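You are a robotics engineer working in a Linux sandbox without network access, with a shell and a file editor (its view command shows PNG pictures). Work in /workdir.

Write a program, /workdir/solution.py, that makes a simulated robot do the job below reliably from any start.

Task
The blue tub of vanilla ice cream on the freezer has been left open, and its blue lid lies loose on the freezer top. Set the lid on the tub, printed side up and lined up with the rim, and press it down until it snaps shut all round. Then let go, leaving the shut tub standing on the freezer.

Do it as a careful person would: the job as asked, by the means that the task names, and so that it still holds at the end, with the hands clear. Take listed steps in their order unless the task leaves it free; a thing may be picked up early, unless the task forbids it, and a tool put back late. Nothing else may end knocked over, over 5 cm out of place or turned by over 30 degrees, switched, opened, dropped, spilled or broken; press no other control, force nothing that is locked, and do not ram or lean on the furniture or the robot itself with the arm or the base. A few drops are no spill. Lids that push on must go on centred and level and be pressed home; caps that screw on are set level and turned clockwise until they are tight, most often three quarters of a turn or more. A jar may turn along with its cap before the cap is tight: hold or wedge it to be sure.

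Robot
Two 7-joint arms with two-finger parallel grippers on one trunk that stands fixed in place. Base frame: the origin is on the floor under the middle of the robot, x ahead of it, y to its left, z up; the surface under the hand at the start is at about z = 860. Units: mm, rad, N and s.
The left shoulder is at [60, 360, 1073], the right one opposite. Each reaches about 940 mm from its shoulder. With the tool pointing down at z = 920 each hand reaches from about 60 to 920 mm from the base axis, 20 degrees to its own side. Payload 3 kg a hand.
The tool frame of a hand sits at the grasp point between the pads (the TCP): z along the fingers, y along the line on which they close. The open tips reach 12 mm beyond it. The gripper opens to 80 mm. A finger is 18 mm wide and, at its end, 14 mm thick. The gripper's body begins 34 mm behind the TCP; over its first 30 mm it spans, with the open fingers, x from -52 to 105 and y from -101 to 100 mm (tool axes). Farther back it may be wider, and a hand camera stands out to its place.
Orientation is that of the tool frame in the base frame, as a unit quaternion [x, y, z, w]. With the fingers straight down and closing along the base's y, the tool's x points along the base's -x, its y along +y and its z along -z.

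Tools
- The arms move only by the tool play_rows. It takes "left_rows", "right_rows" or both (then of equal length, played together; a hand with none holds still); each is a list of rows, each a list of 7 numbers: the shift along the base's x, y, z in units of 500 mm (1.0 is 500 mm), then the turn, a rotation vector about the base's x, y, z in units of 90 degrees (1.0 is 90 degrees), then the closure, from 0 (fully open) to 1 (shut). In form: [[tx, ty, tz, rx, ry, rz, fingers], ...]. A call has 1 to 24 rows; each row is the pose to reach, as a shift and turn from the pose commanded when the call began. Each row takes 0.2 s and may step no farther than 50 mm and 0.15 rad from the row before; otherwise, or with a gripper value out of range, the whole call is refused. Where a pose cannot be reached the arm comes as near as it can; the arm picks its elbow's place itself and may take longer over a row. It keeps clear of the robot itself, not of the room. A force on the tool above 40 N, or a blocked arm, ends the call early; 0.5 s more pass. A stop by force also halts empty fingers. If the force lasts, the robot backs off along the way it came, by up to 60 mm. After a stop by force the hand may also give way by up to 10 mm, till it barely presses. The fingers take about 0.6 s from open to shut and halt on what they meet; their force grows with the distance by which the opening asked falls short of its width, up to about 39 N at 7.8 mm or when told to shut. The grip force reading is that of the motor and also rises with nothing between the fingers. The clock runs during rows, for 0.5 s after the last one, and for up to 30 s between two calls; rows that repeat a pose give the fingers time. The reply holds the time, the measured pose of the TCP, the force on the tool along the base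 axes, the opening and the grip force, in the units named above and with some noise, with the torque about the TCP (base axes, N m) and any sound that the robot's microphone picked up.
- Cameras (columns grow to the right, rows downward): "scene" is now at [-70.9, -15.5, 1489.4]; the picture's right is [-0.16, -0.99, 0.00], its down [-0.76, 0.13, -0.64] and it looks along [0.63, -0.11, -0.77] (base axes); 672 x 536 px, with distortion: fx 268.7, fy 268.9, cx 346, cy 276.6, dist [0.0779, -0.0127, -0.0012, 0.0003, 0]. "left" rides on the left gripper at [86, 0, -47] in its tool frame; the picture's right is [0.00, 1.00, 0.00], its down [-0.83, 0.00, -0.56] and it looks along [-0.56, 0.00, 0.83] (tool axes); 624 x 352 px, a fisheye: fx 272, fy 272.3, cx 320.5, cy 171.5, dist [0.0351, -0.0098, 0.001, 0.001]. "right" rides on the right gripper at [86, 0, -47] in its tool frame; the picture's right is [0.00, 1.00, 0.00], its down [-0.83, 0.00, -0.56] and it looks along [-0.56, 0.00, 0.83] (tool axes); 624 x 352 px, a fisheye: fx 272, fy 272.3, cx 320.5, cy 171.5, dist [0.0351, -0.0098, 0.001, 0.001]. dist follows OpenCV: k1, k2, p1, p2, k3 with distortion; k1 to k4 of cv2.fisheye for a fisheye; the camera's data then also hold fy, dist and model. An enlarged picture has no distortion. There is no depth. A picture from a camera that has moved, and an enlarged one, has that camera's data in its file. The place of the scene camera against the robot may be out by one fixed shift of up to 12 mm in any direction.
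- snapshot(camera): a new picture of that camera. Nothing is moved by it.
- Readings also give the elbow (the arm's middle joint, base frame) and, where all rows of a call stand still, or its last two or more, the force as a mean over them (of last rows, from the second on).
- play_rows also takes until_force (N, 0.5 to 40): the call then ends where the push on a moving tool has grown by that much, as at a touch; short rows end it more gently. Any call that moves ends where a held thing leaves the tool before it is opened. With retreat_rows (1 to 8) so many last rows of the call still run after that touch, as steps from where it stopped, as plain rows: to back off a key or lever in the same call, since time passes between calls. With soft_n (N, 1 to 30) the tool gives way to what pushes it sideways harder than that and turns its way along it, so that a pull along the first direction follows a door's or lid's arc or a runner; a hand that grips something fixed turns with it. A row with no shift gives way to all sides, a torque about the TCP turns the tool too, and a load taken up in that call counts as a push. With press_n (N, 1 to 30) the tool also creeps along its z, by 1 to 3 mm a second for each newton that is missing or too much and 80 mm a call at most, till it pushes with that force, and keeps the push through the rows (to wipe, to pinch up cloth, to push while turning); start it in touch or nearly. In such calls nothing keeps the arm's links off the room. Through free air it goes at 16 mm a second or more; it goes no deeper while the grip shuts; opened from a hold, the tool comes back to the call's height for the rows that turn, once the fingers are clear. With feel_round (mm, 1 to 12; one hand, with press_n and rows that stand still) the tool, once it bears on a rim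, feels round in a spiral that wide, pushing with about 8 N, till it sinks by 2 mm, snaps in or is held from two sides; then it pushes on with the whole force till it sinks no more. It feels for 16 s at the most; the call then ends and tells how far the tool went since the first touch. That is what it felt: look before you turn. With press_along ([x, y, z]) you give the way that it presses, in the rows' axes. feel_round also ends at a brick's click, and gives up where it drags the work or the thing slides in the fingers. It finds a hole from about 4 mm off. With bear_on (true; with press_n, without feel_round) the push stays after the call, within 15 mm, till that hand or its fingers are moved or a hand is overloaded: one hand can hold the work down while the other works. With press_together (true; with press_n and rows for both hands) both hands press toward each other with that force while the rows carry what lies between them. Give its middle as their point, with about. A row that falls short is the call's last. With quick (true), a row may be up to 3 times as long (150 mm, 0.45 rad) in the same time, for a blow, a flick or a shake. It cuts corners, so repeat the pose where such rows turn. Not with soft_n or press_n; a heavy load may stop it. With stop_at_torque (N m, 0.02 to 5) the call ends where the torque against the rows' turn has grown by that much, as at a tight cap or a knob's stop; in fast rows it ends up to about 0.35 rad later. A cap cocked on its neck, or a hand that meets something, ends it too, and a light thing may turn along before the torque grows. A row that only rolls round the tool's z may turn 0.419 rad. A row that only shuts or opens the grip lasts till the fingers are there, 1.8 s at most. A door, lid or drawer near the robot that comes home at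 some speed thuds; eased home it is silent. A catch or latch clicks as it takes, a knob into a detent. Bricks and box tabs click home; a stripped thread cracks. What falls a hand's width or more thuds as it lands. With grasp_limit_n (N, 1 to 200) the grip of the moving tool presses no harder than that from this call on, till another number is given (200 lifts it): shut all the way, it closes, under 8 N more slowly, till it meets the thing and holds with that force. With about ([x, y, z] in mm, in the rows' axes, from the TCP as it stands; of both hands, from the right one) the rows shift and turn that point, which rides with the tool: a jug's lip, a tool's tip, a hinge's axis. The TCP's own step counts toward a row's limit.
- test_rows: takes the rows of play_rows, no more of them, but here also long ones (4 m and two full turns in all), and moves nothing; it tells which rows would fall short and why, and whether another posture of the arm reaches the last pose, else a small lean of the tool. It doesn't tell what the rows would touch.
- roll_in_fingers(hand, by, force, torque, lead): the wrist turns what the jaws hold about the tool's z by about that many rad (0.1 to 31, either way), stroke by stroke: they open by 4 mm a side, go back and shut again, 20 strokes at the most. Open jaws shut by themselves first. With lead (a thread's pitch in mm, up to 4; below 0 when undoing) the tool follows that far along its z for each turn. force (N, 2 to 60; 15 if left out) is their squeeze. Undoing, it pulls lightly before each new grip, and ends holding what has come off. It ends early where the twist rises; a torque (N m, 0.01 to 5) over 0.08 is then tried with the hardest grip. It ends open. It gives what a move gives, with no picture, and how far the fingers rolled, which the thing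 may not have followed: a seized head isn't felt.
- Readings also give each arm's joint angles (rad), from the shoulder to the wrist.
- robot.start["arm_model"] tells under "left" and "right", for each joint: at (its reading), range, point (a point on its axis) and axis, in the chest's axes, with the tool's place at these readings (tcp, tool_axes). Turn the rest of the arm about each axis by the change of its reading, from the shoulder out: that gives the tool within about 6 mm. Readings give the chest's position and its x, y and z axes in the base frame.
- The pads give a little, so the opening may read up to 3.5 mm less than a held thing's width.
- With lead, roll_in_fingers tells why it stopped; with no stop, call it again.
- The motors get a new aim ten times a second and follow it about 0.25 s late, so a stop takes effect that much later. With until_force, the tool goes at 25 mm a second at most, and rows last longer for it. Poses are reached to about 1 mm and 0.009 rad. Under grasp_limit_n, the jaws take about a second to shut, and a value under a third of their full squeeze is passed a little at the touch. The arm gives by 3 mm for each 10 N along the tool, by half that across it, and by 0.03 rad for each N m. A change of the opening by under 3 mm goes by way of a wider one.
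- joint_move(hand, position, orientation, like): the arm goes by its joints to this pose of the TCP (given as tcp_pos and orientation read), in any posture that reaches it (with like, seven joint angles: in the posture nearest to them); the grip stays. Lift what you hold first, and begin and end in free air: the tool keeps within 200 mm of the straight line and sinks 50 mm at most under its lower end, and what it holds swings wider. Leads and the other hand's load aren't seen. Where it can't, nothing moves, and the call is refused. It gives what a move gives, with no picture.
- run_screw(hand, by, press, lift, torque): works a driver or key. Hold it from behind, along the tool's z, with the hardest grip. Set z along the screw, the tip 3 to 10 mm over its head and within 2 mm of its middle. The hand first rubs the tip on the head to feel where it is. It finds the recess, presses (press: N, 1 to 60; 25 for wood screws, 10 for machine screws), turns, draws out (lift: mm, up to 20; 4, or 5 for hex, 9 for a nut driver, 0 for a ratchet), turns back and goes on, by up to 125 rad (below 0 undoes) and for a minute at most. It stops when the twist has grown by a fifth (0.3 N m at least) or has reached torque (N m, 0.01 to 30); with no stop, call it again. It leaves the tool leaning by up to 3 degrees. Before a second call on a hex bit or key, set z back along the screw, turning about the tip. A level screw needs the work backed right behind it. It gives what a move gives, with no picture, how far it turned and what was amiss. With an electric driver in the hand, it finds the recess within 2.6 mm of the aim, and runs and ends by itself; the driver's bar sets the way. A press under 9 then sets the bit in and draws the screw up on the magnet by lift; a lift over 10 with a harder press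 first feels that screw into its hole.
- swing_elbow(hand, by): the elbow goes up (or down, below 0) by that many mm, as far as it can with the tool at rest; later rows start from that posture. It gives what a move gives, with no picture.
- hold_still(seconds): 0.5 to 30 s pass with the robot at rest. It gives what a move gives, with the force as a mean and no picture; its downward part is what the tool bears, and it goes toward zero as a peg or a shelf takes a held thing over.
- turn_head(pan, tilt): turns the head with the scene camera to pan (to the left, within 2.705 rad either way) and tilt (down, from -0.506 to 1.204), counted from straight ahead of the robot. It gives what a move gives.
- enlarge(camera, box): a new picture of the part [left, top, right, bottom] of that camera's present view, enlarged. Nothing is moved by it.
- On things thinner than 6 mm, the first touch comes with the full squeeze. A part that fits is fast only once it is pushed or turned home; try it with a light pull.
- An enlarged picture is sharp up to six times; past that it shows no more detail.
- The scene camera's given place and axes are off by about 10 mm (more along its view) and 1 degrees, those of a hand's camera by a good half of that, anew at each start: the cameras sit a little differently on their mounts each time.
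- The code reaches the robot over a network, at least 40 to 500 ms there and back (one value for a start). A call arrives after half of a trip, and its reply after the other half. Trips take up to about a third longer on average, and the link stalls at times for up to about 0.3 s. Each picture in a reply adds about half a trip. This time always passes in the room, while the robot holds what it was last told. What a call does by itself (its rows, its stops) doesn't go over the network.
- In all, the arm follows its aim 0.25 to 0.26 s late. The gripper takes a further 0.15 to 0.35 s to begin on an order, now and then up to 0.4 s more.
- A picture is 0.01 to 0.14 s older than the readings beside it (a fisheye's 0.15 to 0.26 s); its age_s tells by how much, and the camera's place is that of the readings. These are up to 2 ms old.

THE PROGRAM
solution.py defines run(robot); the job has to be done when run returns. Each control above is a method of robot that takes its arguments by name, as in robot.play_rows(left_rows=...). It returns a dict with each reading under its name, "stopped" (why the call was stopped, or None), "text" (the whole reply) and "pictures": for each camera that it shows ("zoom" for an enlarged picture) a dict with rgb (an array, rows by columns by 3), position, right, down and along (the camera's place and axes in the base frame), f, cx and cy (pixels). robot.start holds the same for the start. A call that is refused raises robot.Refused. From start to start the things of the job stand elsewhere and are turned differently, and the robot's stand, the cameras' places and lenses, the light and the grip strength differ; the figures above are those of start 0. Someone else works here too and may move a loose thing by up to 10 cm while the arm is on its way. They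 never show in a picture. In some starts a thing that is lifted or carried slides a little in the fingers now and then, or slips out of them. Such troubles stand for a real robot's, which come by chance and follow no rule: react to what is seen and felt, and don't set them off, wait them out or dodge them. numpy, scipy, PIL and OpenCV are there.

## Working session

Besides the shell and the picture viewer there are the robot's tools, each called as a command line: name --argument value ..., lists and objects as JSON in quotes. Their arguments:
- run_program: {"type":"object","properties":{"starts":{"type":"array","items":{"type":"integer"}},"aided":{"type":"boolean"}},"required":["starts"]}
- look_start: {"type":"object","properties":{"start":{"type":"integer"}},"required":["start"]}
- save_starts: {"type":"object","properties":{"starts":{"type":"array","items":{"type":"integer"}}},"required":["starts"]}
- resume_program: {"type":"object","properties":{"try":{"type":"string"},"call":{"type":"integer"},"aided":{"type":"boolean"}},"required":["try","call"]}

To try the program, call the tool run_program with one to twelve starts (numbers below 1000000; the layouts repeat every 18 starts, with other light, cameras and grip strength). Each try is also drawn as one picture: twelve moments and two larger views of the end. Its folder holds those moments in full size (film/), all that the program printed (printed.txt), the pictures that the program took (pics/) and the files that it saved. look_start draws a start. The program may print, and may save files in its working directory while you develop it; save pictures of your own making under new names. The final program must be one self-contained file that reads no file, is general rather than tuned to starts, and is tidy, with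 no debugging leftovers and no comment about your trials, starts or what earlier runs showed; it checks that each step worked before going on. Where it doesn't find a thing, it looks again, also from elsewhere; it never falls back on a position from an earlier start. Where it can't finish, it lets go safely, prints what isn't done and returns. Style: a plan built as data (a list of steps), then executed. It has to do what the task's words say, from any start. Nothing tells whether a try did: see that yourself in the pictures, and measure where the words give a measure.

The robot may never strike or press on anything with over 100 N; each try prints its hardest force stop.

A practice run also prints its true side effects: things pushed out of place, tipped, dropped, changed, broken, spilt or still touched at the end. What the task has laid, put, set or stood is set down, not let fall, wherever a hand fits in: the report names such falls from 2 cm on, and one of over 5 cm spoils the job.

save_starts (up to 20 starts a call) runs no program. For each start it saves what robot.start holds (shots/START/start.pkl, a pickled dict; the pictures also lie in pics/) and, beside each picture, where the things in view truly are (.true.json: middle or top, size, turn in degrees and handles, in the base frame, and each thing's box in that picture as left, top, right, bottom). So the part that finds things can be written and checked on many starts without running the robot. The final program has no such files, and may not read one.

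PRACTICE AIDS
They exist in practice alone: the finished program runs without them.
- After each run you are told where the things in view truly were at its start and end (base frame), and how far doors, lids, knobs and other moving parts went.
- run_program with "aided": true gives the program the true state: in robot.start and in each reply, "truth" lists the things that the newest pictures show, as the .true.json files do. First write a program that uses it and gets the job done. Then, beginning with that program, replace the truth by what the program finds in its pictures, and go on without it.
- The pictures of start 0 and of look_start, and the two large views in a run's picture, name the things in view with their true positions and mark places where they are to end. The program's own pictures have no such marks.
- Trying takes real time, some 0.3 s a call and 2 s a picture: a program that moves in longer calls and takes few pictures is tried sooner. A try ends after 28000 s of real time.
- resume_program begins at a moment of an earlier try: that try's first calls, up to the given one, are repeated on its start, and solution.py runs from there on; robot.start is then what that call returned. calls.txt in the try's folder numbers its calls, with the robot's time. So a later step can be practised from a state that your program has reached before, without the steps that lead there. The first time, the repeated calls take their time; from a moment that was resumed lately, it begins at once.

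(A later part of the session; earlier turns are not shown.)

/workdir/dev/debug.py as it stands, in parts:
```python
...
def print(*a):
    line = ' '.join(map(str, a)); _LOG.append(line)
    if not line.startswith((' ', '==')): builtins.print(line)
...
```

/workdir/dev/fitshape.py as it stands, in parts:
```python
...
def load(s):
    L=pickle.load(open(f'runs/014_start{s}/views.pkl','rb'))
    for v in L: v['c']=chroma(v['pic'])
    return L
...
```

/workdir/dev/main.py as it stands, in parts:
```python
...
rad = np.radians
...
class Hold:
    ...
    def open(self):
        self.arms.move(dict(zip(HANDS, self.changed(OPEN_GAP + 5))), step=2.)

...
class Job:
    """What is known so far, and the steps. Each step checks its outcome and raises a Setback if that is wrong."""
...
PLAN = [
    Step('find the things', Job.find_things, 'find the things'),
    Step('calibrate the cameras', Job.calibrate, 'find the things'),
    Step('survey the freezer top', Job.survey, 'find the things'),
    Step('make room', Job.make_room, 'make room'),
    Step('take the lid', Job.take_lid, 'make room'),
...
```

```bash
cd /workdir && sed -n 800,1300p dev/main.py; cat dev/debug.py; cat dev/exp_err.py; cat dev/sum.py; cat dev/ed.py
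```

```text
        for hand, own, other in (('left', 'tub', 'lid'), ('right', 'lid', 'tub')):
            for kind, turn, lean, distance, sideways in ((own, 0, 0, 225, -90), (own, -20, -10, 260, 0), (own, 0, 5, 225, 90),
                                                         (other, 35, 20, 280, 0), (own, 90, 18, 230, 0)):
                pose = viewpoint(targets[kind], -SIDE[hand] * rad(turn), rad(lean), distance, SIDE[hand] * sideways)
                while self.planner.reach(hand, pose) < 0:
                    pose[:2] += .02 * (self.planner.shoulder[hand] - pose[:3])[:2]
                self.travel({hand: pose})
                view, = self.views([hand])
                found = {kind: detect([view], kind, [self.surface], 20., .5) for kind in RINGS}
                self.sightings += [(view, kind, pose) for kind, pose in found.items() if pose is not None]
        for hand in HANDS:
            if len({view for view, _, _ in self.sightings if view.mount is self.mounts[hand]}) < 4:
                raise Setback(f'the {hand} camera saw too little of the things')
        self.fit_cameras()

    def fit_cameras(self):
        things = adjust(self.sightings, self.things, self.mounts)
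        refits = [(view, kind, fit([view], kind, things[kind], (3,))) for view, kind, _ in self.sightings]
        agreed = [kind for _, kind, seen in refits if seen.support > .4 and apart(seen.pose, things[kind]) < 2.5]
        if len(agreed) < len(refits) - 1 or len(set(agreed)) < 2:
            for mount in self.mounts.values():
                mount[:] = 0
            raise Setback('the pictures do not agree on where the things are')
        self.planner.surface = things['lid'][2]
        for kind, pose in things.items():
            self.note(kind, pose)

    def survey(self):
        """Finds the front and the back of the ledge that the things are on."""
        ledge = find_ledge({view for view, _, _ in self.sightings}, (self.things['lid'] + self.things['tub'])[:3] / 2)
        if ledge is None or ledge[1] < 150:
            raise Setback('the edges of the freezer top were not found')
        self.planner.ledge, self.planner.depth, self.planner.home = *ledge, self.things['lid']

    def make_room(self):
        """Nudges the lid till both hands can clamp it with a grip that also reaches the tub."""
        self.let_go()
        self.arms.closure = dict.fromkeys(HANDS, SPREAD)
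        for _ in range(9):
            self.look_for(RINGS)
            if self.on_rim():
                raise Setback('the lid lies on the tub', 'work the lid into its seat')
            if not self.planner.grips:
                raise Setback('the tub is out of reach of the two hands')
            push = self.planner.next_push(self.things['lid'])
            if push is None:
                break
            self.nudge(push)
        self.grip = max(self.planner.grips, key=lambda grip: self.planner.at_ledge(grip, self.things['lid']))
        if self.planner.at_ledge(self.grip, self.things['lid']) < LEAST_MARGIN:
            raise Setback('the hands have no room beside the lid')

    def nudge(self, push):
        start, end = (pose + np.r_[away, 0, 0] * (OPEN_GAP - TOUCH_GAP) for pose, away in zip(push.path[[0, -1]], push.away))
        with self.planner.attempt({push.hand: start}):
            self.travel({push.hand: at_height(start, self.surface + TRAVEL_HEIGHT)})
            self.descend({push.hand: start})
            self.arms.play([{push.hand: pose} for pose in push.path], until_force=10)
        self.arms.move({push.hand: self.arms.pose[push.hand] + end - push.path[-1]})
        self.note('lid', push.lid)

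    def descend(self, goals):
        """Lowers the hands beside the lid, feeling for what may be in the way."""
        near = {hand: at_height(pose, pose[2] + 12) for hand, pose in goals.items()}
        if not self.arms.move(near, step=10., until_force=6):
            self.arms.settle(near)
            if not self.arms.move(goals, step=3., until_force=4):
                return
        raise Setback('a hand met something beside the lid')

    def take_lid(self):
        """Clamps the lid and lifts it, from the freezer top or else from where it has missed its seat on the rim."""
        lid, on_rim = self.grip.uncrossed(self.things['lid']), self.on_rim()
        leans = self.planner.at_tub(self.grip)[1] if on_rim else LEANS[[0, 0]]
        high = self.surface + (CHECK_HEIGHT if on_rim else TRAVEL_HEIGHT) - GRIP_HEIGHT
        self.arms.closure = dict.fromkeys(HANDS, SPREAD)
        with self.planner.attempt(self.grip.clamp(lid, OPEN_GAP, leans)):
            self.travel(self.grip.clamp(at_height(lid, high), OPEN_GAP, leans))
            lid, support = fit(self.views(), 'lid', lid, (8, 3, 3), 3. if on_rim else .01)
            if support < .5 or not (on_rim or self.planner.at_ledge(self.grip, lid) > 0):
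                raise Setback('the lid is no longer where it was')
            self.arms.move(self.grip.clamp(at_height(lid, high), OPEN_GAP, leans))
            self.descend(self.grip.clamp(at_height(lid, lid[2] + 2), OPEN_GAP, leans))
            self.arms.settle(self.grip.clamp(lid, OPEN_GAP / 2, leans))
            hold = Hold(self.arms, self.grip)
            if not hold.close(lid):
                hold.open()
                raise Setback('the fingertips did not close on the lid')
            self.hold, self.lifted = hold, True
            self.carry(at_height(lid, self.surface + TRAVEL_HEIGHT - GRIP_HEIGHT))

    def over_tub(self, height, exact=False):
        margin, leans = self.planner.at_tub(self.grip)
        if margin < 0:
            raise Setback('the tub now stands out of reach of this grip', 'make room')
        target = self.grip.uncrossed(at_height(self.things['tub'], self.surface + height))
        with self.planner.attempt(self.grip.clamp(target, OPEN_GAP, leans)):
            self.carry(target, leans, exact)

    def bring_lid(self):
        """Hovers over the tub, following it till it is seen right under the lid."""
        height = LOOK_HEIGHT - GRIP_HEIGHT
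        self.carry(at_height(self.hold.lid(), self.surface + height - 25))
        for _ in range(5):
            self.over_tub(height)
            views, before = self.views(), self.things['tub']
            seen = fit(views, 'tub', before, (8, 3, 3))
            tub = seen.pose if seen.support > .5 else detect(views, 'tub', [self.surface], needed=.4)
            if tub is None:
                raise Setback('the tub is not in sight of the hands', 'make room')
            self.note('tub', tub)
            if apart(tub, before) < 4:
                self.tub_views = views
                return
        raise Setback('the tub does not stay in its place')

    def check_tub(self):
        earlier, self.tub_views = self.tub_views, self.views()
        if not all(likeness(before, now, self.things['tub']) > LEAST_LIKENESS for before, now in zip(earlier, self.tub_views)):
            raise Setback('the tub is no longer under the lid')

    def set_lid(self):
        self.over_tub(RIM.z + 12)
        self.over_tub(RIM.z + 4, exact=True)
        self.check_tub()
        self.hold.shift(self.grip.uncrossed(at_height(self.things['tub'], self.surface + SEAT_HEIGHT + .8)), step=1.5)
        self.check_tub()
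        self.release()

    def finger_on_lid(self):
        """A hand, and its poses on the middle of the shut lid and on the points round it."""
        lid = at_height(self.things['lid'], self.surface + SHUT_HEIGHT)
        return self.planner.fingertip_on(place(lid, np.pad(PRESS_POINTS, ((0, 0), (0, 1)))))

    def seat_lid(self):
        """Feels the lid's height. While it rides on the rim, a fingertip rubs it round in circles so that it drops in."""
        self.look_for(['lid'])
        if not self.on_rim():
            raise Setback('the lid is not on the tub', 'make room')
        if apart(self.things['lid'], self.things['tub']) > 12 and not self.arms.snapped:
            raise Setback('the lid lies askew on the tub', 'take the lid')
        hand, (pose, *_) = self.finger_on_lid()
        self.arms.closure[hand] = PINCHED
        self.travel({hand: at_height(pose, self.surface + TRAVEL_HEIGHT)})
        for radius in (5, 8, 0):
            z = self.touch(hand, pose, 10, 4)
            if z is None:
                raise Setback('the lid was not felt on the tub')
            if z < pose[2] + SEAT_TOLERANCE:
                return
            if radius:
                circle = [np.r_[radius * heading(angle), 0, 0] for angle in np.linspace(0, 2 * np.pi, 20)]
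                self.arms.play([{hand: self.arms.pose[hand] + step} for step in circle + [0, 0]], press_n=4)
                self.arms.adopt(hand)
        raise Setback('the lid rides on the rim', 'take the lid')

    def press_shut(self):
        """Presses on the middle of the lid and all round it, feeling that it is down and listening for the snap."""
        hand, poses = self.finger_on_lid()
        for pose in poses:
            self.arms.move({hand: at_height(self.arms.pose[hand], pose[2] + 10)})
            self.arms.move({hand: at_height(pose, pose[2] + 10)})
            self.arms.move({hand: at_height(pose, pose[2] - self.press_depth)}, step=1.5, hold=3)
            if self.arms.measured(hand)[2] > pose[2] + SEAT_TOLERANCE or self.arms.force(hand)[2] < 6:
                raise Setback('the lid is not down all round')
        if not self.arms.snapped:
            self.press_depth = HARD_PRESS
            raise Setback('no snap was heard')

    def check_lid(self):
        self.look_for(['lid'])
        if not self.on_rim():
            raise Setback('the lid is not on the tub', 'make room')

    def withdraw(self):
        self.let_go()
        self.travel({})


Step = namedtuple('Step', 'name action fallback')
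PLAN = [
    Step('find the things', Job.find_things, 'find the things'),
    Step('calibrate the cameras', Job.calibrate, 'find the things'),
    Step('survey the freezer top', Job.survey, 'find the things'),
    Step('make room', Job.make_room, 'make room'),
    Step('take the lid', Job.take_lid, 'make room'),
    Step('bring the lid over the tub', Job.bring_lid, 'bring the lid over the tub'),
    Step('set the lid on the rim', Job.set_lid, 'bring the lid over the tub'),
    Step('work the lid into its seat', Job.seat_lid, 'work the lid into its seat'),
    Step('press the lid shut', Job.press_shut, 'work the lid into its seat'),
    Step('see that the tub stands shut', Job.check_lid, 'see that the tub stands shut'),
    Step('take the hands away', Job.withdraw, 'take the hands away'),
]


def run(robot):
    job, names = Job(robot), [step.name for step in PLAN]
    index = setbacks = 0
    while index < len(PLAN) and setbacks < MAX_SETBACKS:
        step = PLAN[index]
        try:
            step.action(job)
            index += 1
        except (Setback, robot.Refused) as trouble:
            print(f'Could not {step.name}: {trouble}')
            index = names.index(getattr(trouble, 'resume', None) or step.fallback)
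            setbacks += 1
    if index == len(PLAN):
        print('The tub is shut.')
        return
    print('Not done: ' + ', '.join(names[index:-1]))
    for _ in range(2):
        with suppress(Setback, robot.Refused):
            job.withdraw()


# ======== development logging ========
import pickle, time, builtins
_LOG = []
def print(*a):
    line = ' '.join(map(str, a)); _LOG.append(line)
    if not line.startswith((' ', '==')): builtins.print(line)
_T = {}
VERBOSE = True
def _fmt(p): return np.round(np.asarray(p) * [1, 1, 1, 57.296] - [0, 0, 860, 0], 1).tolist()
def _true(kind):
    t = _T.get('lid' if kind == 'lid' else 'ice cream tub')
    return None if t is None else np.array([*t['centre'][:2], t['foot_top_z'][0], rad(t['yaw'])])
def _err(kind, p):
    t = _true(kind)
    return '' if t is None else f" err {np.round(np.r_[(p - t)[:3], np.degrees(wrap(p[3] - t[3], np.pi))], 1).tolist()}"
class _Robot:
    def __init__(s, r): s.r, s.start, s.Refused, s.t, s.n = r, r.start, r.Refused, 0, 0
    def __getattr__(s, name):
        def call(**kw):
            rep = getattr(s.r, name)(**kw); s.n += 1
            for t in rep.get('truth') or []: _T[t['name']] = t
            s.t = rep.get('time', s.t)
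            odd = [l for l in rep['text'].split('\n') if any(w in l for w in ('heard', 'leant', 'short', 'left the'))]
            if odd: print('      !', s.n, s.t, odd)
            return rep
        return call
def _wrapm(cls, name, after):
    old = getattr(cls, name)
    def new(self, *a, **k):
        r = old(self, *a, **k); after(self, r, *a, **k); return r
    setattr(cls, name, new)
_wrapm(Job, 'note', lambda j, r, kind, p: print('   note', kind, _fmt(p), _err(kind, p)))
_wrapm(Job, 'fit_cameras', lambda j, r, *a: print('   mounts', {h: np.round(m, 1).tolist() for h, m in j.mounts.items()}, len(j.sightings)))
_wrapm(Job, 'touch', lambda j, r, *a: print('   touch', r and round(r - 860, 2)))
_wrapm(Planner, 'next_push', lambda p, r, *a: print('   push', r and (r.hand, round(np.degrees(r.path[0, 3])), len(r.path), _fmt(r.lid))))
_wrapm(Hold, 'close', lambda h, r, lid: print('   close', r, 'grip', round(np.degrees(h.grip.normal)), 'F', round(h.squeeze(), 1), 'slack', round(np.hypot(*h.span()[:2]) / 2 - np.linalg.norm(h.grip.middle), 2), 'offset', np.round(h.offset * [1, 1, 1, 57.3], 2).tolist(), 'dz', round(h.span()[2], 1)))
_ledge = find_ledge
def find_ledge(views, middle):
    r = _ledge(views, middle); print('   ledge', r and (_fmt(r[0]), float(round(r[1], 1)))); return r
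_like = likeness
def likeness(*a):
    r = _like(*a); print('   like', round(r, 2)); return r
def _state(job):
    l, t = _T.get('lid'), _T.get('ice cream tub')
    return '' if not (l and t) else f"lid-tub {local(_true('tub'), _true('lid')[:3])[:2].round(1)} yaw {wrap(l['yaw']-t['yaw'],180):.0f} z {l['foot_top_z']} tilt {l['tilt']} tub {t['centre'][:2]} {t['yaw']}"
_wrapm(Arms, 'play', lambda a, r, path, *x, **k: (k.get('press_n') or len(path) > 3 and len(path[0]) == 1 and a.closure[list(path[0])[0]] == 1 and a.force(list(path[0])[0])[2] > 6) and print('      on lid', *[f'{a.measured(h)[2] - 860:.1f} {a.force(h)[2]:.0f}N' for h in path[0]], k or ''))
_wrapm(Job, 'descend', lambda j, r, goals: print('   low', [round(float(j.arms.measured(h)[2] - 860 - 18 * np.sin(j.arms.pose[h][4])), 1) for h in goals]))
def _both(a, r, path, *x, **k):
    if len(path[0]) == 2 and (VERBOSE or 0) and a.pose['left'][2] < 1040:
        l, rr = a.measured('left'), a.measured('right'); u = unit((l - rr)[:3]); t = _T.get('lid')
        print(f"      2h z {l[2]-860:.1f} {rr[2]-860:.1f} cmd {a.pose['left'][2]-860:.1f} {a.pose['right'][2]-860:.1f} F {(a.force('left')-a.force('right'))@u/2:.1f} Fz {a.force('left')[2]:.1f} {a.force('right')[2]:.1f} T {a.reply['left_torque'][2]:.2f} {a.reply['right_torque'][2]:.2f} half {np.linalg.norm((l-rr)[:2])/2:.1f} dyaw {np.degrees(l[3]+np.pi-rr[3]):.1f} tilt {t and t['tilt']} {t and t['foot_top_z']}")
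_wrapm(Arms, 'play', _both)
_view = Job.view
_V = []
def _v(j, hand):
    v = _view(j, hand)
    _V.append(dict(picture=v.picture, mount=v.mount.copy(), hand=hand, lid=_true('lid'), tub=_true('tub'), held=j.hold and j.hold.lid(), things=dict(j.things), surface=j.surface, call=j.robot.n))
    if j.hold and hand == 'right': print('   held', _fmt(j.hold.lid()), _err('lid', j.hold.lid()))
    return v
Job.view = _v
def _logged(step):
    def action(job):
        print(f'== {step.name} t={job.robot.t} call={job.robot.n} cpu={time.process_time():.0f}', _state(job) if job.lifted else ''); step.action(job)
    return step._replace(action=action)
PLAN = [_logged(s) for s in PLAN]
_run = run
def run(robot):
    try: _run(_Robot(robot))
    finally:
        pickle.dump(_V, open('views.pkl', 'wb')); open('log.txt', 'w').write('\n'.join(_LOG) + '\n')

_ERRS = [(2.5,0,0),(0,2.5,0),(-2,-2,0),(0,0,2.5),(3,0,1.5),(0,-3,-1.5),(-4,0,0),(0,4,0),(2,2,2)]
_bring = Job.bring_lid
def _bring_err(job):
    print('== bring (with error)'); _bring(job)
    if not hasattr(job, 'err'):
        job.err = _ERRS[int(abs(job.robot.start['left_tcp_pos'][0] * 10 + job.planner.home[0] + job.things['tub'][1])) % len(_ERRS)]
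        tub = job.things['tub']; job.things['tub'] = np.r_[place(tub, np.array([*job.err[:2], 0.])), tub[3] + rad(job.err[2])]; print('ERR', job.err)
PLAN[5] = PLAN[5]._replace(action=_bring_err)
import sys,glob,re
for run in sorted(sum((glob.glob(f'runs/{a}*') for a in sys.argv[1:]),[])):
    L=open(run+'/log.txt').read().split('\n'); g=lambda w:[l.strip() for l in L if w in l]
    i=[k for k,l in enumerate(L) if 'mounts' in l]
    cal=' '.join(re.search(r'err (.*)',L[k]).group(1) for k in (i[-1]-2,i[-1]-1)) if i else ''
    print(run[5:],'cal',cal,'pushes',len([l for l in g('   push') if 'None' not in l]),'|',*[re.sub(r'close |offset ','',l) for l in g('   close')])
    print('      low',[l[4:] for l in g('   low')][-2:],'held',[l.split('err')[-1] for l in g('   held')][-2:])
    for l in g('== work'): print('     ',re.sub(r' t=.*cpu=\d+','',l))
    print('      like',[l[5:] for l in g('   like')],'touch',[l[6:] for l in g('   touch')],'press',[l.split()[3] for l in g('on lid') if 'press_n' not in l],'snap' if g('snap') else 'NO SNAP',L[-2] if len(L)>1 else '')
    for l in g('Could not')+[l for l in g('      !') if 'snap' not in l]+g('Error'): print('      >>>',l[:200])
class Ed:
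    def __init__(s,path='/workdir/dev/main.py'): s.path=path; s.s=open(path).read()
    def between(s,a,b,new):
        i=s.s.index(a); j=s.s.index(b,i); s.s=s.s[:i]+new+s.s[j:]
    def rep(s,a,b,n=1):
        assert s.s.count(a)==n or (n==0 and s.s.count(a)),(a,s.s.count(a))
        s.s=s.s.replace(a,b)
    def save(s): open(s.path,'w').write(s.s)
```

```bash
cd /workdir && ls shots | head -30; python3 - <<'E'
import json,glob
for d in sorted(glob.glob('shots/*'),key=lambda s:int(s.split('/')[-1])):
    f=glob.glob(d+'/**/*scene*.true.json',recursive=True)
    if not f: continue
    t=json.load(open(f[0]))
    t=t if isinstance(t,list) else t.get('things',t)
    print(d,[(x['name'],x.get('centre'),x.get('yaw'),x.get('tilt')) for x in t if x['name'] in('lid','ice cream tub')])
E
cat > dev/exp_err.py <<'E'

_ERRS = [(6,0,0),(0,6,0),(-5,-5,0),(0,0,6),(9,0,2),(0,-9,-2),(-15,0,0),(0,14,0),(3,3,3)]
_bring = Job.bring_lid
def _bring_err(job):
    print('== bring (with error)'); _bring(job)
    if not hasattr(job, 'err'):
        job.err = _ERRS[int(abs(job.robot.start['left_tcp_pos'][0] * 10 + job.planner.home[0] + job.things['tub'][1])) % len(_ERRS)]
        job.hold.offset += [*job.err[:2], 0., rad(job.err[2])]; print('ERR', job.err)
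PLAN[5] = PLAN[5]._replace(action=_bring_err)
VERBOSE = False
E
cat dev/main.py dev/debug.py dev/exp_err.py > solution.py
```

```text
0
1
10
11
12
13
14
15
16
17
2
3
4
5
6
7
8
9
shots/0 [('ice cream tub', [694.0, 72.0, 905.0], -94.0, 0), ('lid', [700.0, -150.0, 865.0], -90.0, 0)]
shots/1 [('ice cream tub', [674.0, 21.0, 905.0], 12.0, 0), ('lid', [700.0, -150.0, 865.0], -90.0, 0)]
shots/2 [('ice cream tub', [597.0, 94.0, 905.0], 63.0, 0), ('lid', [650.0, -200.0, 865.0], -90.0, 0)]
shots/3 [('ice cream tub', [692.0, 168.0, 905.0], 68.0, 0), ('lid', [700.0, -150.0, 865.0], -90.0, 0)]
shots/4 [('ice cream tub', [623.0, 139.0, 905.0], 45.0, 0), ('lid', [650.0, -150.0, 865.0], -90.0, 0)]
shots/5 [('ice cream tub', [648.0, 167.0, 905.0], 9.0, 0), ('lid', [700.0, -150.0, 865.0], -90.0, 0)]
shots/6 [('ice cream tub', [667.0, 57.0, 905.0], 118.0, 0), ('lid', [750.0, -200.0, 865.0], -90.0, 0)]
shots/7 [('ice cream tub', [651.0, 215.0, 905.0], -143.0, 0), ('lid', [700.0, -100.0, 865.0], -90.0, 0)]
shots/8 [('ice cream tub', [667.0, 48.0, 905.0], -6.0, 0), ('lid', [700.0, -150.0, 865.0], -90.0, 0)]
shots/9 [('ice cream tub', [742.0, 73.0, 905.0], -55.0, 0), ('lid', [750.0, -150.0, 865.0], -90.0, 0)]
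shots/10 [('ice cream tub', [633.0, 76.0, 905.0], -66.0, 0), ('lid', [650.0, -200.0, 865.0], -90.0, 0)]
shots/11 [('ice cream tub', [680.0, 148.0, 905.0], -153.0, 0), ('lid', [700.0, -150.0, 865.0], -90.0, 0)]
shots/12 [('ice cream tub', [743.0, 51.0, 905.0], 50.0, 0), ('lid', [750.0, -200.0, 865.0], -90.0, 0)]
shots/13 [('ice cream tub', [667.0, 81.0, 905.0], -33.0, 0), ('lid', [700.0, -150.0, 865.0], -90.0, 0)]
shots/14 [('ice cream tub', [709.0, 144.0, 905.0], 107.0, 0), ('lid', [700.0, -200.0, 865.0], -90.0, 0)]
shots/15 [('ice cream tub', [668.0, 73.0, 905.0], -31.0, 0), ('lid', [700.0, -200.0, 865.0], -90.0, 0)]
shots/16 [('ice cream tub', [699.0, 179.0, 905.0], 111.0, 0), ('lid', [700.0, -150.0, 865.0], -90.0, 0)]
shots/17 [('ice cream tub', [695.0, 101.0, 905.0], 142.0, 0), ('lid', [750.0, -150.0, 865.0], -90.0, 0)]
```

run_program --starts '[1,3,5,8,11,17]' --aided true

```text
start 1: the program ran to its end; ended at 352 s after 164 calls; force stops 0; side effects: none; picture: runs/038_start1/film.png
truly, at the start (base frame, mm): ice cream tub middle [674.0, 21.0, 905.0], turned 12.0 degrees; lid middle [700.0, -150.0, 865.0], turned -90.0 degrees
truly, at the end (base frame, mm): ice cream tub middle [672.0, 18.0, 905.0], turned 12.0 degrees; lid middle [673.0, 18.0, 949.0], turned -169.0 degrees
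truly, parts that move: left chest thermostat dial turns from 0 (shut) to 180 (open) degrees: 90 at the start, 90 to 90 on the way, 90 at the end; left freezer lid turns from 0 (shut) to 56 (open) degrees: -0 at the start, -0 to -0 on the way, -0 at the end; left carton flap turns from 0 (shut) to 190 (open) degrees: 234.1 at the start, 234.1 to 234.1 on the way, 234.1 at the end; front carton flap turns from 0 (shut) to 190 (open) degrees: 255.9 at the start, 255.9 to 255.9 on the way, 255.9 at the end
ERR (3, 3, 3)
The tub is shut.

start 3: the program ran to its end; ended at 194 s after 117 calls; force stops 0; side effects: none; picture: runs/038_start3/film.png
truly, at the start (base frame, mm): ice cream tub middle [692.0, 168.0, 905.0], turned 68.0 degrees; lid middle [700.0, -150.0, 865.0], turned -90.0 degrees
truly, at the end (base frame, mm): ice cream tub middle [697.0, 168.0, 905.0], turned 71.0 degrees; lid middle [697.0, 168.0, 949.0], turned -110.0 degrees
truly, parts that move: left chest thermostat dial turns from 0 (shut) to 180 (open) degrees: 90 at the start, 90 to 90 on the way, 90 at the end; left freezer lid turns from 0 (shut) to 56 (open) degrees: -0 at the start, -0 to -0 on the way, -0 at the end; left carton flap turns from 0 (shut) to 190 (open) degrees: 234.1 at the start, 234.1 to 234.1 on the way, 234.1 at the end
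ERR (0, 6, 0)
The tub is shut.

start 5: the program ran to its end; ended at 280 s after 144 calls; force stops 0; side effects: none; picture: runs/038_start5/film.png
truly, at the start (base frame, mm): ice cream tub middle [648.0, 167.0, 905.0], turned 9.0 degrees; lid middle [700.0, -150.0, 865.0], turned -90.0 degrees
truly, at the end (base frame, mm): ice cream tub middle [652.0, 160.0, 905.0], turned 10.0 degrees; lid middle [652.0, 160.0, 949.0], turned 10.0 degrees
truly, parts that move: left chest thermostat dial turns from 0 (shut) to 180 (open) degrees: 90 at the start, 90 to 90 on the way, 90 at the end; left freezer lid turns from 0 (shut) to 56 (open) degrees: -0 at the start, -0 to -0 on the way, -0 at the end; left carton flap turns from 0 (shut) to 190 (open) degrees: 234.1 at the start, 234.1 to 234.1 on the way, 234.1 at the end
ERR (0, 6, 0)
The tub is shut.

start 8: the program ran to its end; ended at 313 s after 155 calls; force stops 0; side effects: none; picture: runs/038_start8/film.png
truly, at the start (base frame, mm): ice cream tub middle [667.0, 48.0, 905.0], turned -6.0 degrees; lid middle [700.0, -150.0, 865.0], turned -90.0 degrees; left carton flap middle [974.0, -498.0, 1020.0], turned to 234.1 degrees (shut 0.0, open 190.0)
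truly, at the end (base frame, mm): ice cream tub middle [671.0, 51.0, 905.0], turned -3.0 degrees; lid middle [671.0, 51.0, 949.0], turned -2.0 degrees
truly, parts that move: left carton flap turns from 0 (shut) to 190 (open) degrees: 234.1 at the start, 234.1 to 234.1 on the way, 234.1 at the end; left chest thermostat dial turns from 0 (shut) to 180 (open) degrees: 90 at the start, 90 to 90 on the way, 90 at the end; left freezer lid turns from 0 (shut) to 56 (open) degrees: -0 at the start, -0 to -0 on the way, -0 at the end
ERR (-15, 0, 0)
The tub is shut.

start 11: the program ran to its end; ended at 580 s after 294 calls; force stops 0; side effects: none; picture: runs/038_start11/film.png
truly, at the start (base frame, mm): ice cream tub middle [680.0, 148.0, 905.0], turned -153.0 degrees; lid middle [700.0, -150.0, 865.0], turned -90.0 degrees
truly, at the end (base frame, mm): ice cream tub middle [686.0, 151.0, 905.0], turned -150.0 degrees; lid middle [707.0, 258.0, 909.0], turned -168.0 degrees
truly, parts that move: left chest thermostat dial turns from 0 (shut) to 180 (open) degrees: 90 at the start, 90 to 90 on the way, 90 at the end; left freezer lid turns from 0 (shut) to 56 (open) degrees: -0 at the start, -0 to -0 on the way, -0 at the end; left carton flap turns from 0 (shut) to 190 (open) degrees: 234.1 at the start, 234.1 to 234.1 on the way, 234.1 at the end; front carton flap turns from 0 (shut) to 190 (open) degrees: 255.9 at the start, 255.9 to 255.9 on the way, 255.9 at the end
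ERR (-5, -5, 0)
Could not work the lid into its seat: the lid rides on the rim
Could not take the lid: the fingertips did not close on the lid
Could not make room: the lid lies on the tub
Could not work the lid into its seat: the lid lies askew on the tub
Could not take the lid: a hand met something beside the lid
Could not make room: the lid lies on the tub
Could not work the lid into its seat: the lid lies askew on the tub
Could not take the lid: the fingertips did not close on the lid
Could not make room: the lid was not found
Could not make room: the lid was not found
Could not make room: the lid was not found
Could not make room: the lid was not found
Not done: make room, take the lid, bring the lid over the tub, set the lid on the rim, work the lid into its seat, press the lid shut, see that the tub stands shut

start 17: the program ran to its end; ended at 337 s after 195 calls; force stops 0; side effects: none; picture: runs/038_start17/film.png
truly, at the start (base frame, mm): ice cream tub middle [695.0, 101.0, 905.0], turned 142.0 degrees; lid middle [750.0, -150.0, 865.0], turned -90.0 degrees
truly, at the end (base frame, mm): ice cream tub middle [680.0, 169.0, 905.0], turned 142.0 degrees; lid middle [680.0, 169.0, 949.0], turned -39.0 degrees
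truly, parts that move: left chest thermostat dial turns from 0 (shut) to 180 (open) degrees: 90 at the start, 90 to 90 on the way, 90 at the end; left freezer lid turns from 0 (shut) to 56 (open) degrees: -0 at the start, -0 to -0 on the way, -0 at the end; left carton flap turns from 0 (shut) to 190 (open) degrees: 234.1 at the start, 234.1 to 234.1 on the way, 234.1 at the end
ERR (0, 6, 0)
Could not work the lid into its seat: the lid rides on the rim
The tub is shut.
```

```bash
cd /workdir && python3 dev/sum.py 038; sed -n '/set the lid/,$p' runs/038_start11/log.txt | cut -c1-200; echo; sed -n '/set the lid/,$p' runs/038_start17/log.txt | cut -c1-200
```

```text
038_start1 cal [-0.2, 0.3, -1.1, -0.1] [0.0, -0.1, -1.1, -0.1] pushes 5 | True grip 45 F 11.0 slack 0.79 [-0.0, 0.0, -6.46, -2.5] dz 0.8
      low ['[3.8]', '[3.6, 3.8]'] held [' [2.3, 2.9, 0.2, 3.3]', ' [2.2, 3.0, 0.9, 3.2]']
      == work the lid into its seat lid-tub [-3.8 -3.3] yaw -2 z [941.0, 964.0] tilt 4 tub [674.0, 21.0] 12.0
      like ['0.97', '0.92', '0.98', '0.96'] touch ['97.95', '94.17'] press ['14N', '13N', '16N', '16N', '15N', '15N', '13N'] snap The tub is shut.
038_start11 cal [-0.8, 0.3, -1.1, -0.1] [-0.7, 0.3, -1.1, -0.2] pushes 1 | True grip 45 F 11.3 slack 1.16 [-0.0, 0.0, -6.0, -2.5] dz -1.0 False grip 45 F 4.8 slack -14.96 [0.0, 0.0, 0.0, 0.0] dz -0.1 False grip 45 F 4.8 slack -15.94 [0.0, 0.0, 0.0, 0.0] dz -3.3
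      low ['[92.1, 92.8]', '[85.8, 89.1]'] held [' [-2.7, -6.8, -0.8, 0.0]', ' [-2.1, -7.0, 0.3, 0.0]']
      == work the lid into its seat lid-tub [-3.2 -4. ] yaw 0 z [941.0, 964.0] tilt 4 tub [680.0, 148.0] -153.0
      == work the lid into its seat lid-tub [-26.5 -31.6] yaw -1 z [937.0, 966.0] tilt 6 tub [684.0, 136.0] -154.0
      == work the lid into its seat lid-tub [-26.5 -31.6] yaw -1 z [937.0, 966.0] tilt 6 tub [684.0, 136.0] -154.0
      like ['0.96', '0.98', '0.97', '1.0'] touch ['98.3', '98.02', '98.16'] press [] NO SNAP Not done: make room, take the lid, bring the lid over the tub, set the lid on the rim, work the lid into its seat, press the lid shut, see that the tub stands shut
      >>> Could not work the lid into its seat: the lid rides on the rim
      >>> Could not take the lid: the fingertips did not close on the lid
      >>> Could not make room: the lid lies on the tub
      >>> Could not work the lid into its seat: the lid lies askew on the tub
      >>> Could not take the lid: a hand met something beside the lid
      >>> Could not make room: the lid lies on the tub
      >>> Could not work the lid into its seat: the lid lies askew on the tub
      >>> Could not take the lid: the fingertips did not close on the lid
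      >>> Could not make room: the lid was not found
      >>> Could not make room: the lid was not found
      >>> Could not make room: the lid was not found
      >>> Could not make room: the lid was not found
038_start17 cal [-1.0, -0.6, -0.5, -0.1] [-0.9, -0.7, -0.5, -0.5] pushes 2 | True grip -45 F 11.0 slack 1.17 [0.0, 0.0, -6.31, 2.5] dz -1.4 True grip -45 F 10.6 slack 0.52 [0.0, 0.0, -6.8, 2.5] dz -1.0
      low ['[3.5, 4.1]', '[89.5, 88.2]'] held [' [-0.1, -1.2, 4.8, 1.5]', ' [0.0, -0.5, 3.3, 1.2]']
      == work the lid into its seat lid-tub [ 0.7 -5.8] yaw -1 z [942.0, 962.0] tilt 5 tub [691.0, 176.0] 142.0
      == work the lid into its seat lid-tub [0.8 0.6] yaw -1 z [945.0, 954.0] tilt 0 tub [680.0, 169.0] 142.0
      like ['0.96', '0.95', '0.94', '0.99', '0.98', '0.95', '0.99', '0.99'] touch ['97.93', '96.61', '96.36', '94.03'] press ['14N', '15N', '12N', '14N', '13N', '16N', '17N'] snap The tub is shut.
      >>> Could not work the lid into its seat: the lid rides on the rim
038_start3 cal [-0.6, -0.3, -1.0, -0.0] [-0.5, -0.3, -1.0, 0.4] pushes 0 | True grip 0 F 11.4 slack 0.07 [0.0, 0.58, -6.85, -0.0] dz 0.1
      low ['[3.3, 3.6]'] held [' [-7.3, 2.9, -0.8, 0.2]', ' [-6.8, 3.2, -1.1, -0.3]']
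      == work the lid into its seat lid-tub [-1.8 -6.1] yaw -1 z [942.0, 961.0] tilt 4 tub [692.0, 168.0] 68.0
      like ['0.98', '0.99', '1.0', '1.0'] touch ['96.72', '96.52', '93.85'] press ['13N', '16N', '15N', '16N', '15N', '13N', '13N'] snap The tub is shut.
038_start5 cal [-1.2, -0.5, -0.5, -0.1] [-0.9, -0.7, -0.5, -0.5] pushes 2 | True grip 90 F 10.6 slack 1.24 [0.32, -0.0, -6.37, -0.0] dz 0.1
      low ['[5.0]', '[3.8, 3.7]'] held [' [-1.8, 5.7, 0.2, -0.3]', ' [-0.9, 6.0, 1.1, -0.2]']
      == work the lid into its seat lid-tub [-2.1 -6.8] yaw 0 z [942.0, 961.0] tilt 4 tub [648.0, 167.0] 9.0
      like ['0.97', '0.89', '1.0', '0.99'] touch ['96.76', '96.91', '94.18'] press ['15N', '14N', '17N', '16N', '15N', '15N', '13N'] snap The tub is shut.
038_start8 cal [0.7, 0.7, -1.1, -0.2] [1.3, 0.3, -1.1, -0.0] pushes 3 | True grip 90 F 11.7 slack 1.2 [-0.28, 0.0, -6.72, -0.0] dz 1.0
      low ['[3.2]', '[3.3, 2.8]'] held [' [-14.3, 1.4, -0.3, -0.0]', ' [-14.1, 1.4, 0.3, 0.0]']
      == work the lid into its seat lid-tub [13.   0.4] yaw 0 z [942.0, 961.0] tilt 3 tub [667.0, 48.0] -6.0
      like ['0.95', '0.88', '1.0', '0.98'] touch ['96.45', '96.01', '94.01'] press ['16N', '14N', '13N', '14N', '16N', '14N', '12N'] snap The tub is shut.
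== set the lid on the rim t=150.2 call=73 cpu=6 lid-tub [0. 0.] yaw 0 z [1024.0, 1037.0] tilt 1 tub [680.0, 148.0] -153.0
   held [679.3, 149.2, 92.2, 27.0]  err [-2.7, -6.8, -0.8, 0.0]
   like 0.96
   like 0.98
   held [679.9, 148.0, 87.3, 27.0]  err [-2.1, -7.0, 0.3, 0.0]
   like 0.97
   like 1.0
   note lid [679.9, 148.0, 87.3, 27.0]  err [-2.1, -7.0, 0.3, 0.0]
== work the lid into its seat t=173.2 call=88 cpu=6 lid-tub [-3.2 -4. ] yaw 0 z [941.0, 964.0] tilt 4 tub [680.0, 148.0] -153.0
   note lid [680.8, 153.5, 85.9, 27.2]  err [-0.2, 0.5, 4.9, 0.2]
   touch 98.3
      on lid 97.6 3N {'press_n': 4}
   touch 98.02
      on lid 97.6 3N {'press_n': 4}
   touch 98.16
Could not work the lid into its seat: the lid rides on the rim
== take the lid t=208.5 call=102 cpu=7 lid-tub [ -6.4 -16.9] yaw 1 z [940.0, 965.0] tilt 5 tub [683.0, 135.0] -153.0
   low [92.1, 92.8]
   close False grip 45 F 4.8 slack -14.96 offset [0.0, 0.0, 0.0, 0.0] dz -0.1
Could not take the lid: the fingertips did not close on the lid
== make room t=253.6 call=125 cpu=7 lid-tub [-26.5 -31.6] yaw -1 z [931.0, 980.0] tilt 11 tub [684.0, 136.0] -154.0
   note lid [693.0, 175.5, 85.9, 25.0]  err [-1.0, -0.5, 8.9, -0.0]
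Could not make room: the lid lies on the tub
== work the lid into its seat t=264.9 call=130 cpu=7 lid-tub [-26.5 -31.6] yaw -1 z [937.0, 966.0] tilt 6 tub [684.0, 136.0] -154.0
   note lid [692.3, 175.0, 85.9, 25.3]  err [-1.7, -1.0, 8.9, 0.3]
Could not work the lid into its seat: the lid lies askew on the tub
== take the lid t=269.3 call=133 cpu=8 lid-tub [-26.5 -31.6] yaw -1 z [937.0, 966.0] tilt 6 tub [684.0, 136.0] -154.0
Could not take the lid: a hand met something beside the lid
== make room t=294.1 call=144 cpu=8 lid-tub [-26.5 -31.6] yaw -1 z [937.0, 966.0] tilt 6 tub [684.0, 136.0] -154.0
   note lid [692.3, 174.9, 85.9, 25.2]  err [-1.7, -1.1, 8.9, 0.2]
Could not make room: the lid lies on the tub
== work the lid into its seat t=307.8 call=150 cpu=8 lid-tub [-26.5 -31.6] yaw -1 z [937.0, 966.0] tilt 6 tub [684.0, 136.0] -154.0
   note lid [692.4, 174.9, 85.9, 25.2]  err [-1.6, -1.1, 8.9, 0.2]
Could not work the lid into its seat: the lid lies askew on the tub
== take the lid t=311.6 call=153 cpu=9 lid-tub [-26.5 -31.6] yaw -1 z [937.0, 966.0] tilt 6 tub [684.0, 136.0] -154.0
   low [85.8, 89.1]
   close False grip 45 F 4.8 slack -15.94 offset [0.0, 0.0, 0.0, 0.0] dz -3.3
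Could not take the lid: the fingertips did not close on the lid
== make room t=355.4 call=176 cpu=9 lid-tub [-34.5 -67.8] yaw -39 z [922.0, 981.0] tilt 21 tub [687.0, 152.0] -150.0
   note tub [685.2, 151.3, -1.1, 29.6]  err [-0.8, 0.3, -1.1, -0.4]
Could not make room: the lid was not found
== make room t=415.4 call=207 cpu=12 lid-tub [-71.7 -82.2] yaw -18 z [859.0, 959.0] tilt 50 tub [686.0, 151.0] -150.0
   note tub [685.3, 151.2, -1.1, 29.5]  err [-0.7, 0.2, -1.1, -0.5]
Could not make room: the lid was not found
== make room t=469.1 call=236 cpu=15 lid-tub [-71.7 -82.2] yaw -18 z [859.0, 959.0] tilt 50 tub [686.0, 151.0] -150.0
   note tub [685.3, 151.3, -1.1, 29.7]  err [-0.7, 0.3, -1.1, -0.3]
Could not make room: the lid was not found
== make room t=522.2 call=264 cpu=19 lid-tub [-71.7 -82.2] yaw -18 z [859.0, 959.0] tilt 50 tub [686.0, 151.0] -150.0
   note tub [685.2, 151.3, -1.1, 29.5]  err [-0.8, 0.3, -1.1, -0.5]
Could not make room: the lid was not found
Not done: make room, take the lid, bring the lid over the tub, set the lid on the rim, work the lid into its seat, press the lid shut, see that the tub stands shut

== set the lid on the rim t=170.5 call=95 cpu=8 lid-tub [0.8 0.6] yaw 0 z [1022.0, 1036.0] tilt 1 tub [691.0, 176.0] 142.0
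   held [690.0, 175.5, 92.7, 141.8]  err [-5.0, -4.5, -0.3, -0.2]
   like 0.96
   like 0.95
   held [690.6, 175.7, 85.6, 141.7]  err [-4.4, -5.3, 3.6, -0.3]
   like 0.94
   like 0.99
   note lid [690.6, 175.7, 85.6, 141.7]  err [-4.4, -5.3, 3.6, -0.3]
== work the lid into its seat t=186.3 call=108 cpu=8 lid-tub [ 0.7 -5.8] yaw -1 z [942.0, 962.0] tilt 5 tub [691.0, 176.0] 142.0
   note lid [691.6, 179.0, 86.5, 141.1]  err [-2.4, -2.0, 4.5, 0.1]
   touch 97.93
      on lid 96.4 4N {'press_n': 4}
   touch 96.61
      on lid 95.9 3N {'press_n': 4}
   touch 96.36
Could not work the lid into its seat: the lid rides on the rim
== take the lid t=218.3 call=121 cpu=8 lid-tub [-1.8 -7.6] yaw -1 z [942.0, 961.0] tilt 4 tub [680.0, 169.0] 143.0
   low [89.5, 88.2]
   close True grip -45 F 10.6 slack 0.52 offset [0.0, 0.0, -6.8, 2.5] dz -1.0
== bring (with error)
   held [690.6, 175.5, 163.1, 141.7]  err [-0.4, -0.5, 4.1, 1.7]
   note tub [680.8, 167.8, -0.5, 142.3]  err [-0.2, -0.2, -0.5, -0.7]
   held [680.7, 167.3, 163.3, 142.2]  err [-0.3, -0.7, 4.3, 2.2]
   note tub [680.8, 167.8, -0.5, 142.6]  err [-0.2, -0.2, -0.5, -0.4]
== set the lid on the rim t=255.2 call=148 cpu=9 lid-tub [0. 0.] yaw -3 z [1019.0, 1038.0] tilt 5 tub [681.0, 168.0] 143.0
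   held [680.9, 167.8, 92.8, 142.5]  err [-0.1, -1.2, 4.8, 1.5]
   like 0.98
   like 0.95
   held [681.0, 167.5, 87.3, 142.2]  err [0.0, -0.5, 3.3, 1.2]
   like 0.99
   like 0.99
   note lid [681.0, 167.5, 87.3, 142.2]  err [0.0, -0.5, 3.3, 1.2]
== work the lid into its seat t=270.0 call=160 cpu=9 lid-tub [0.8 0.6] yaw -1 z [945.0, 954.0] tilt 0 tub [680.0, 169.0] 142.0
   note lid [677.7, 168.3, 86.5, 141.0]  err [-1.3, -0.7, 1.5, 0.0]
   touch 94.03
== press the lid shut t=287.9 call=168 cpu=9 lid-tub [0.8 0.6] yaw -1 z [945.0, 954.0] tilt 0 tub [680.0, 169.0] 142.0
      on lid 93.8 14N 
      on lid 92.6 15N 
      on lid 92.9 12N 
      ! 178 306.8 ['heard: snap']
      on lid 93.9 14N 
      on lid 93.8 13N 
      on lid 93.9 16N 
      on lid 93.8 17N 
== see that the tub stands shut t=328.2 call=189 cpu=9 lid-tub [0. 0.] yaw -1 z [945.0, 954.0] tilt 0 tub [680.0, 169.0] 142.0
   note lid [678.7, 168.1, 86.5, 141.5]  err [-1.3, -0.9, 1.5, 0.5]
== take the hands away t=332.3 call=193 cpu=10 lid-tub [0. 0.] yaw -1 z [945.0, 954.0] tilt 0 tub [680.0, 169.0] 142.0
The tub is shut.
```

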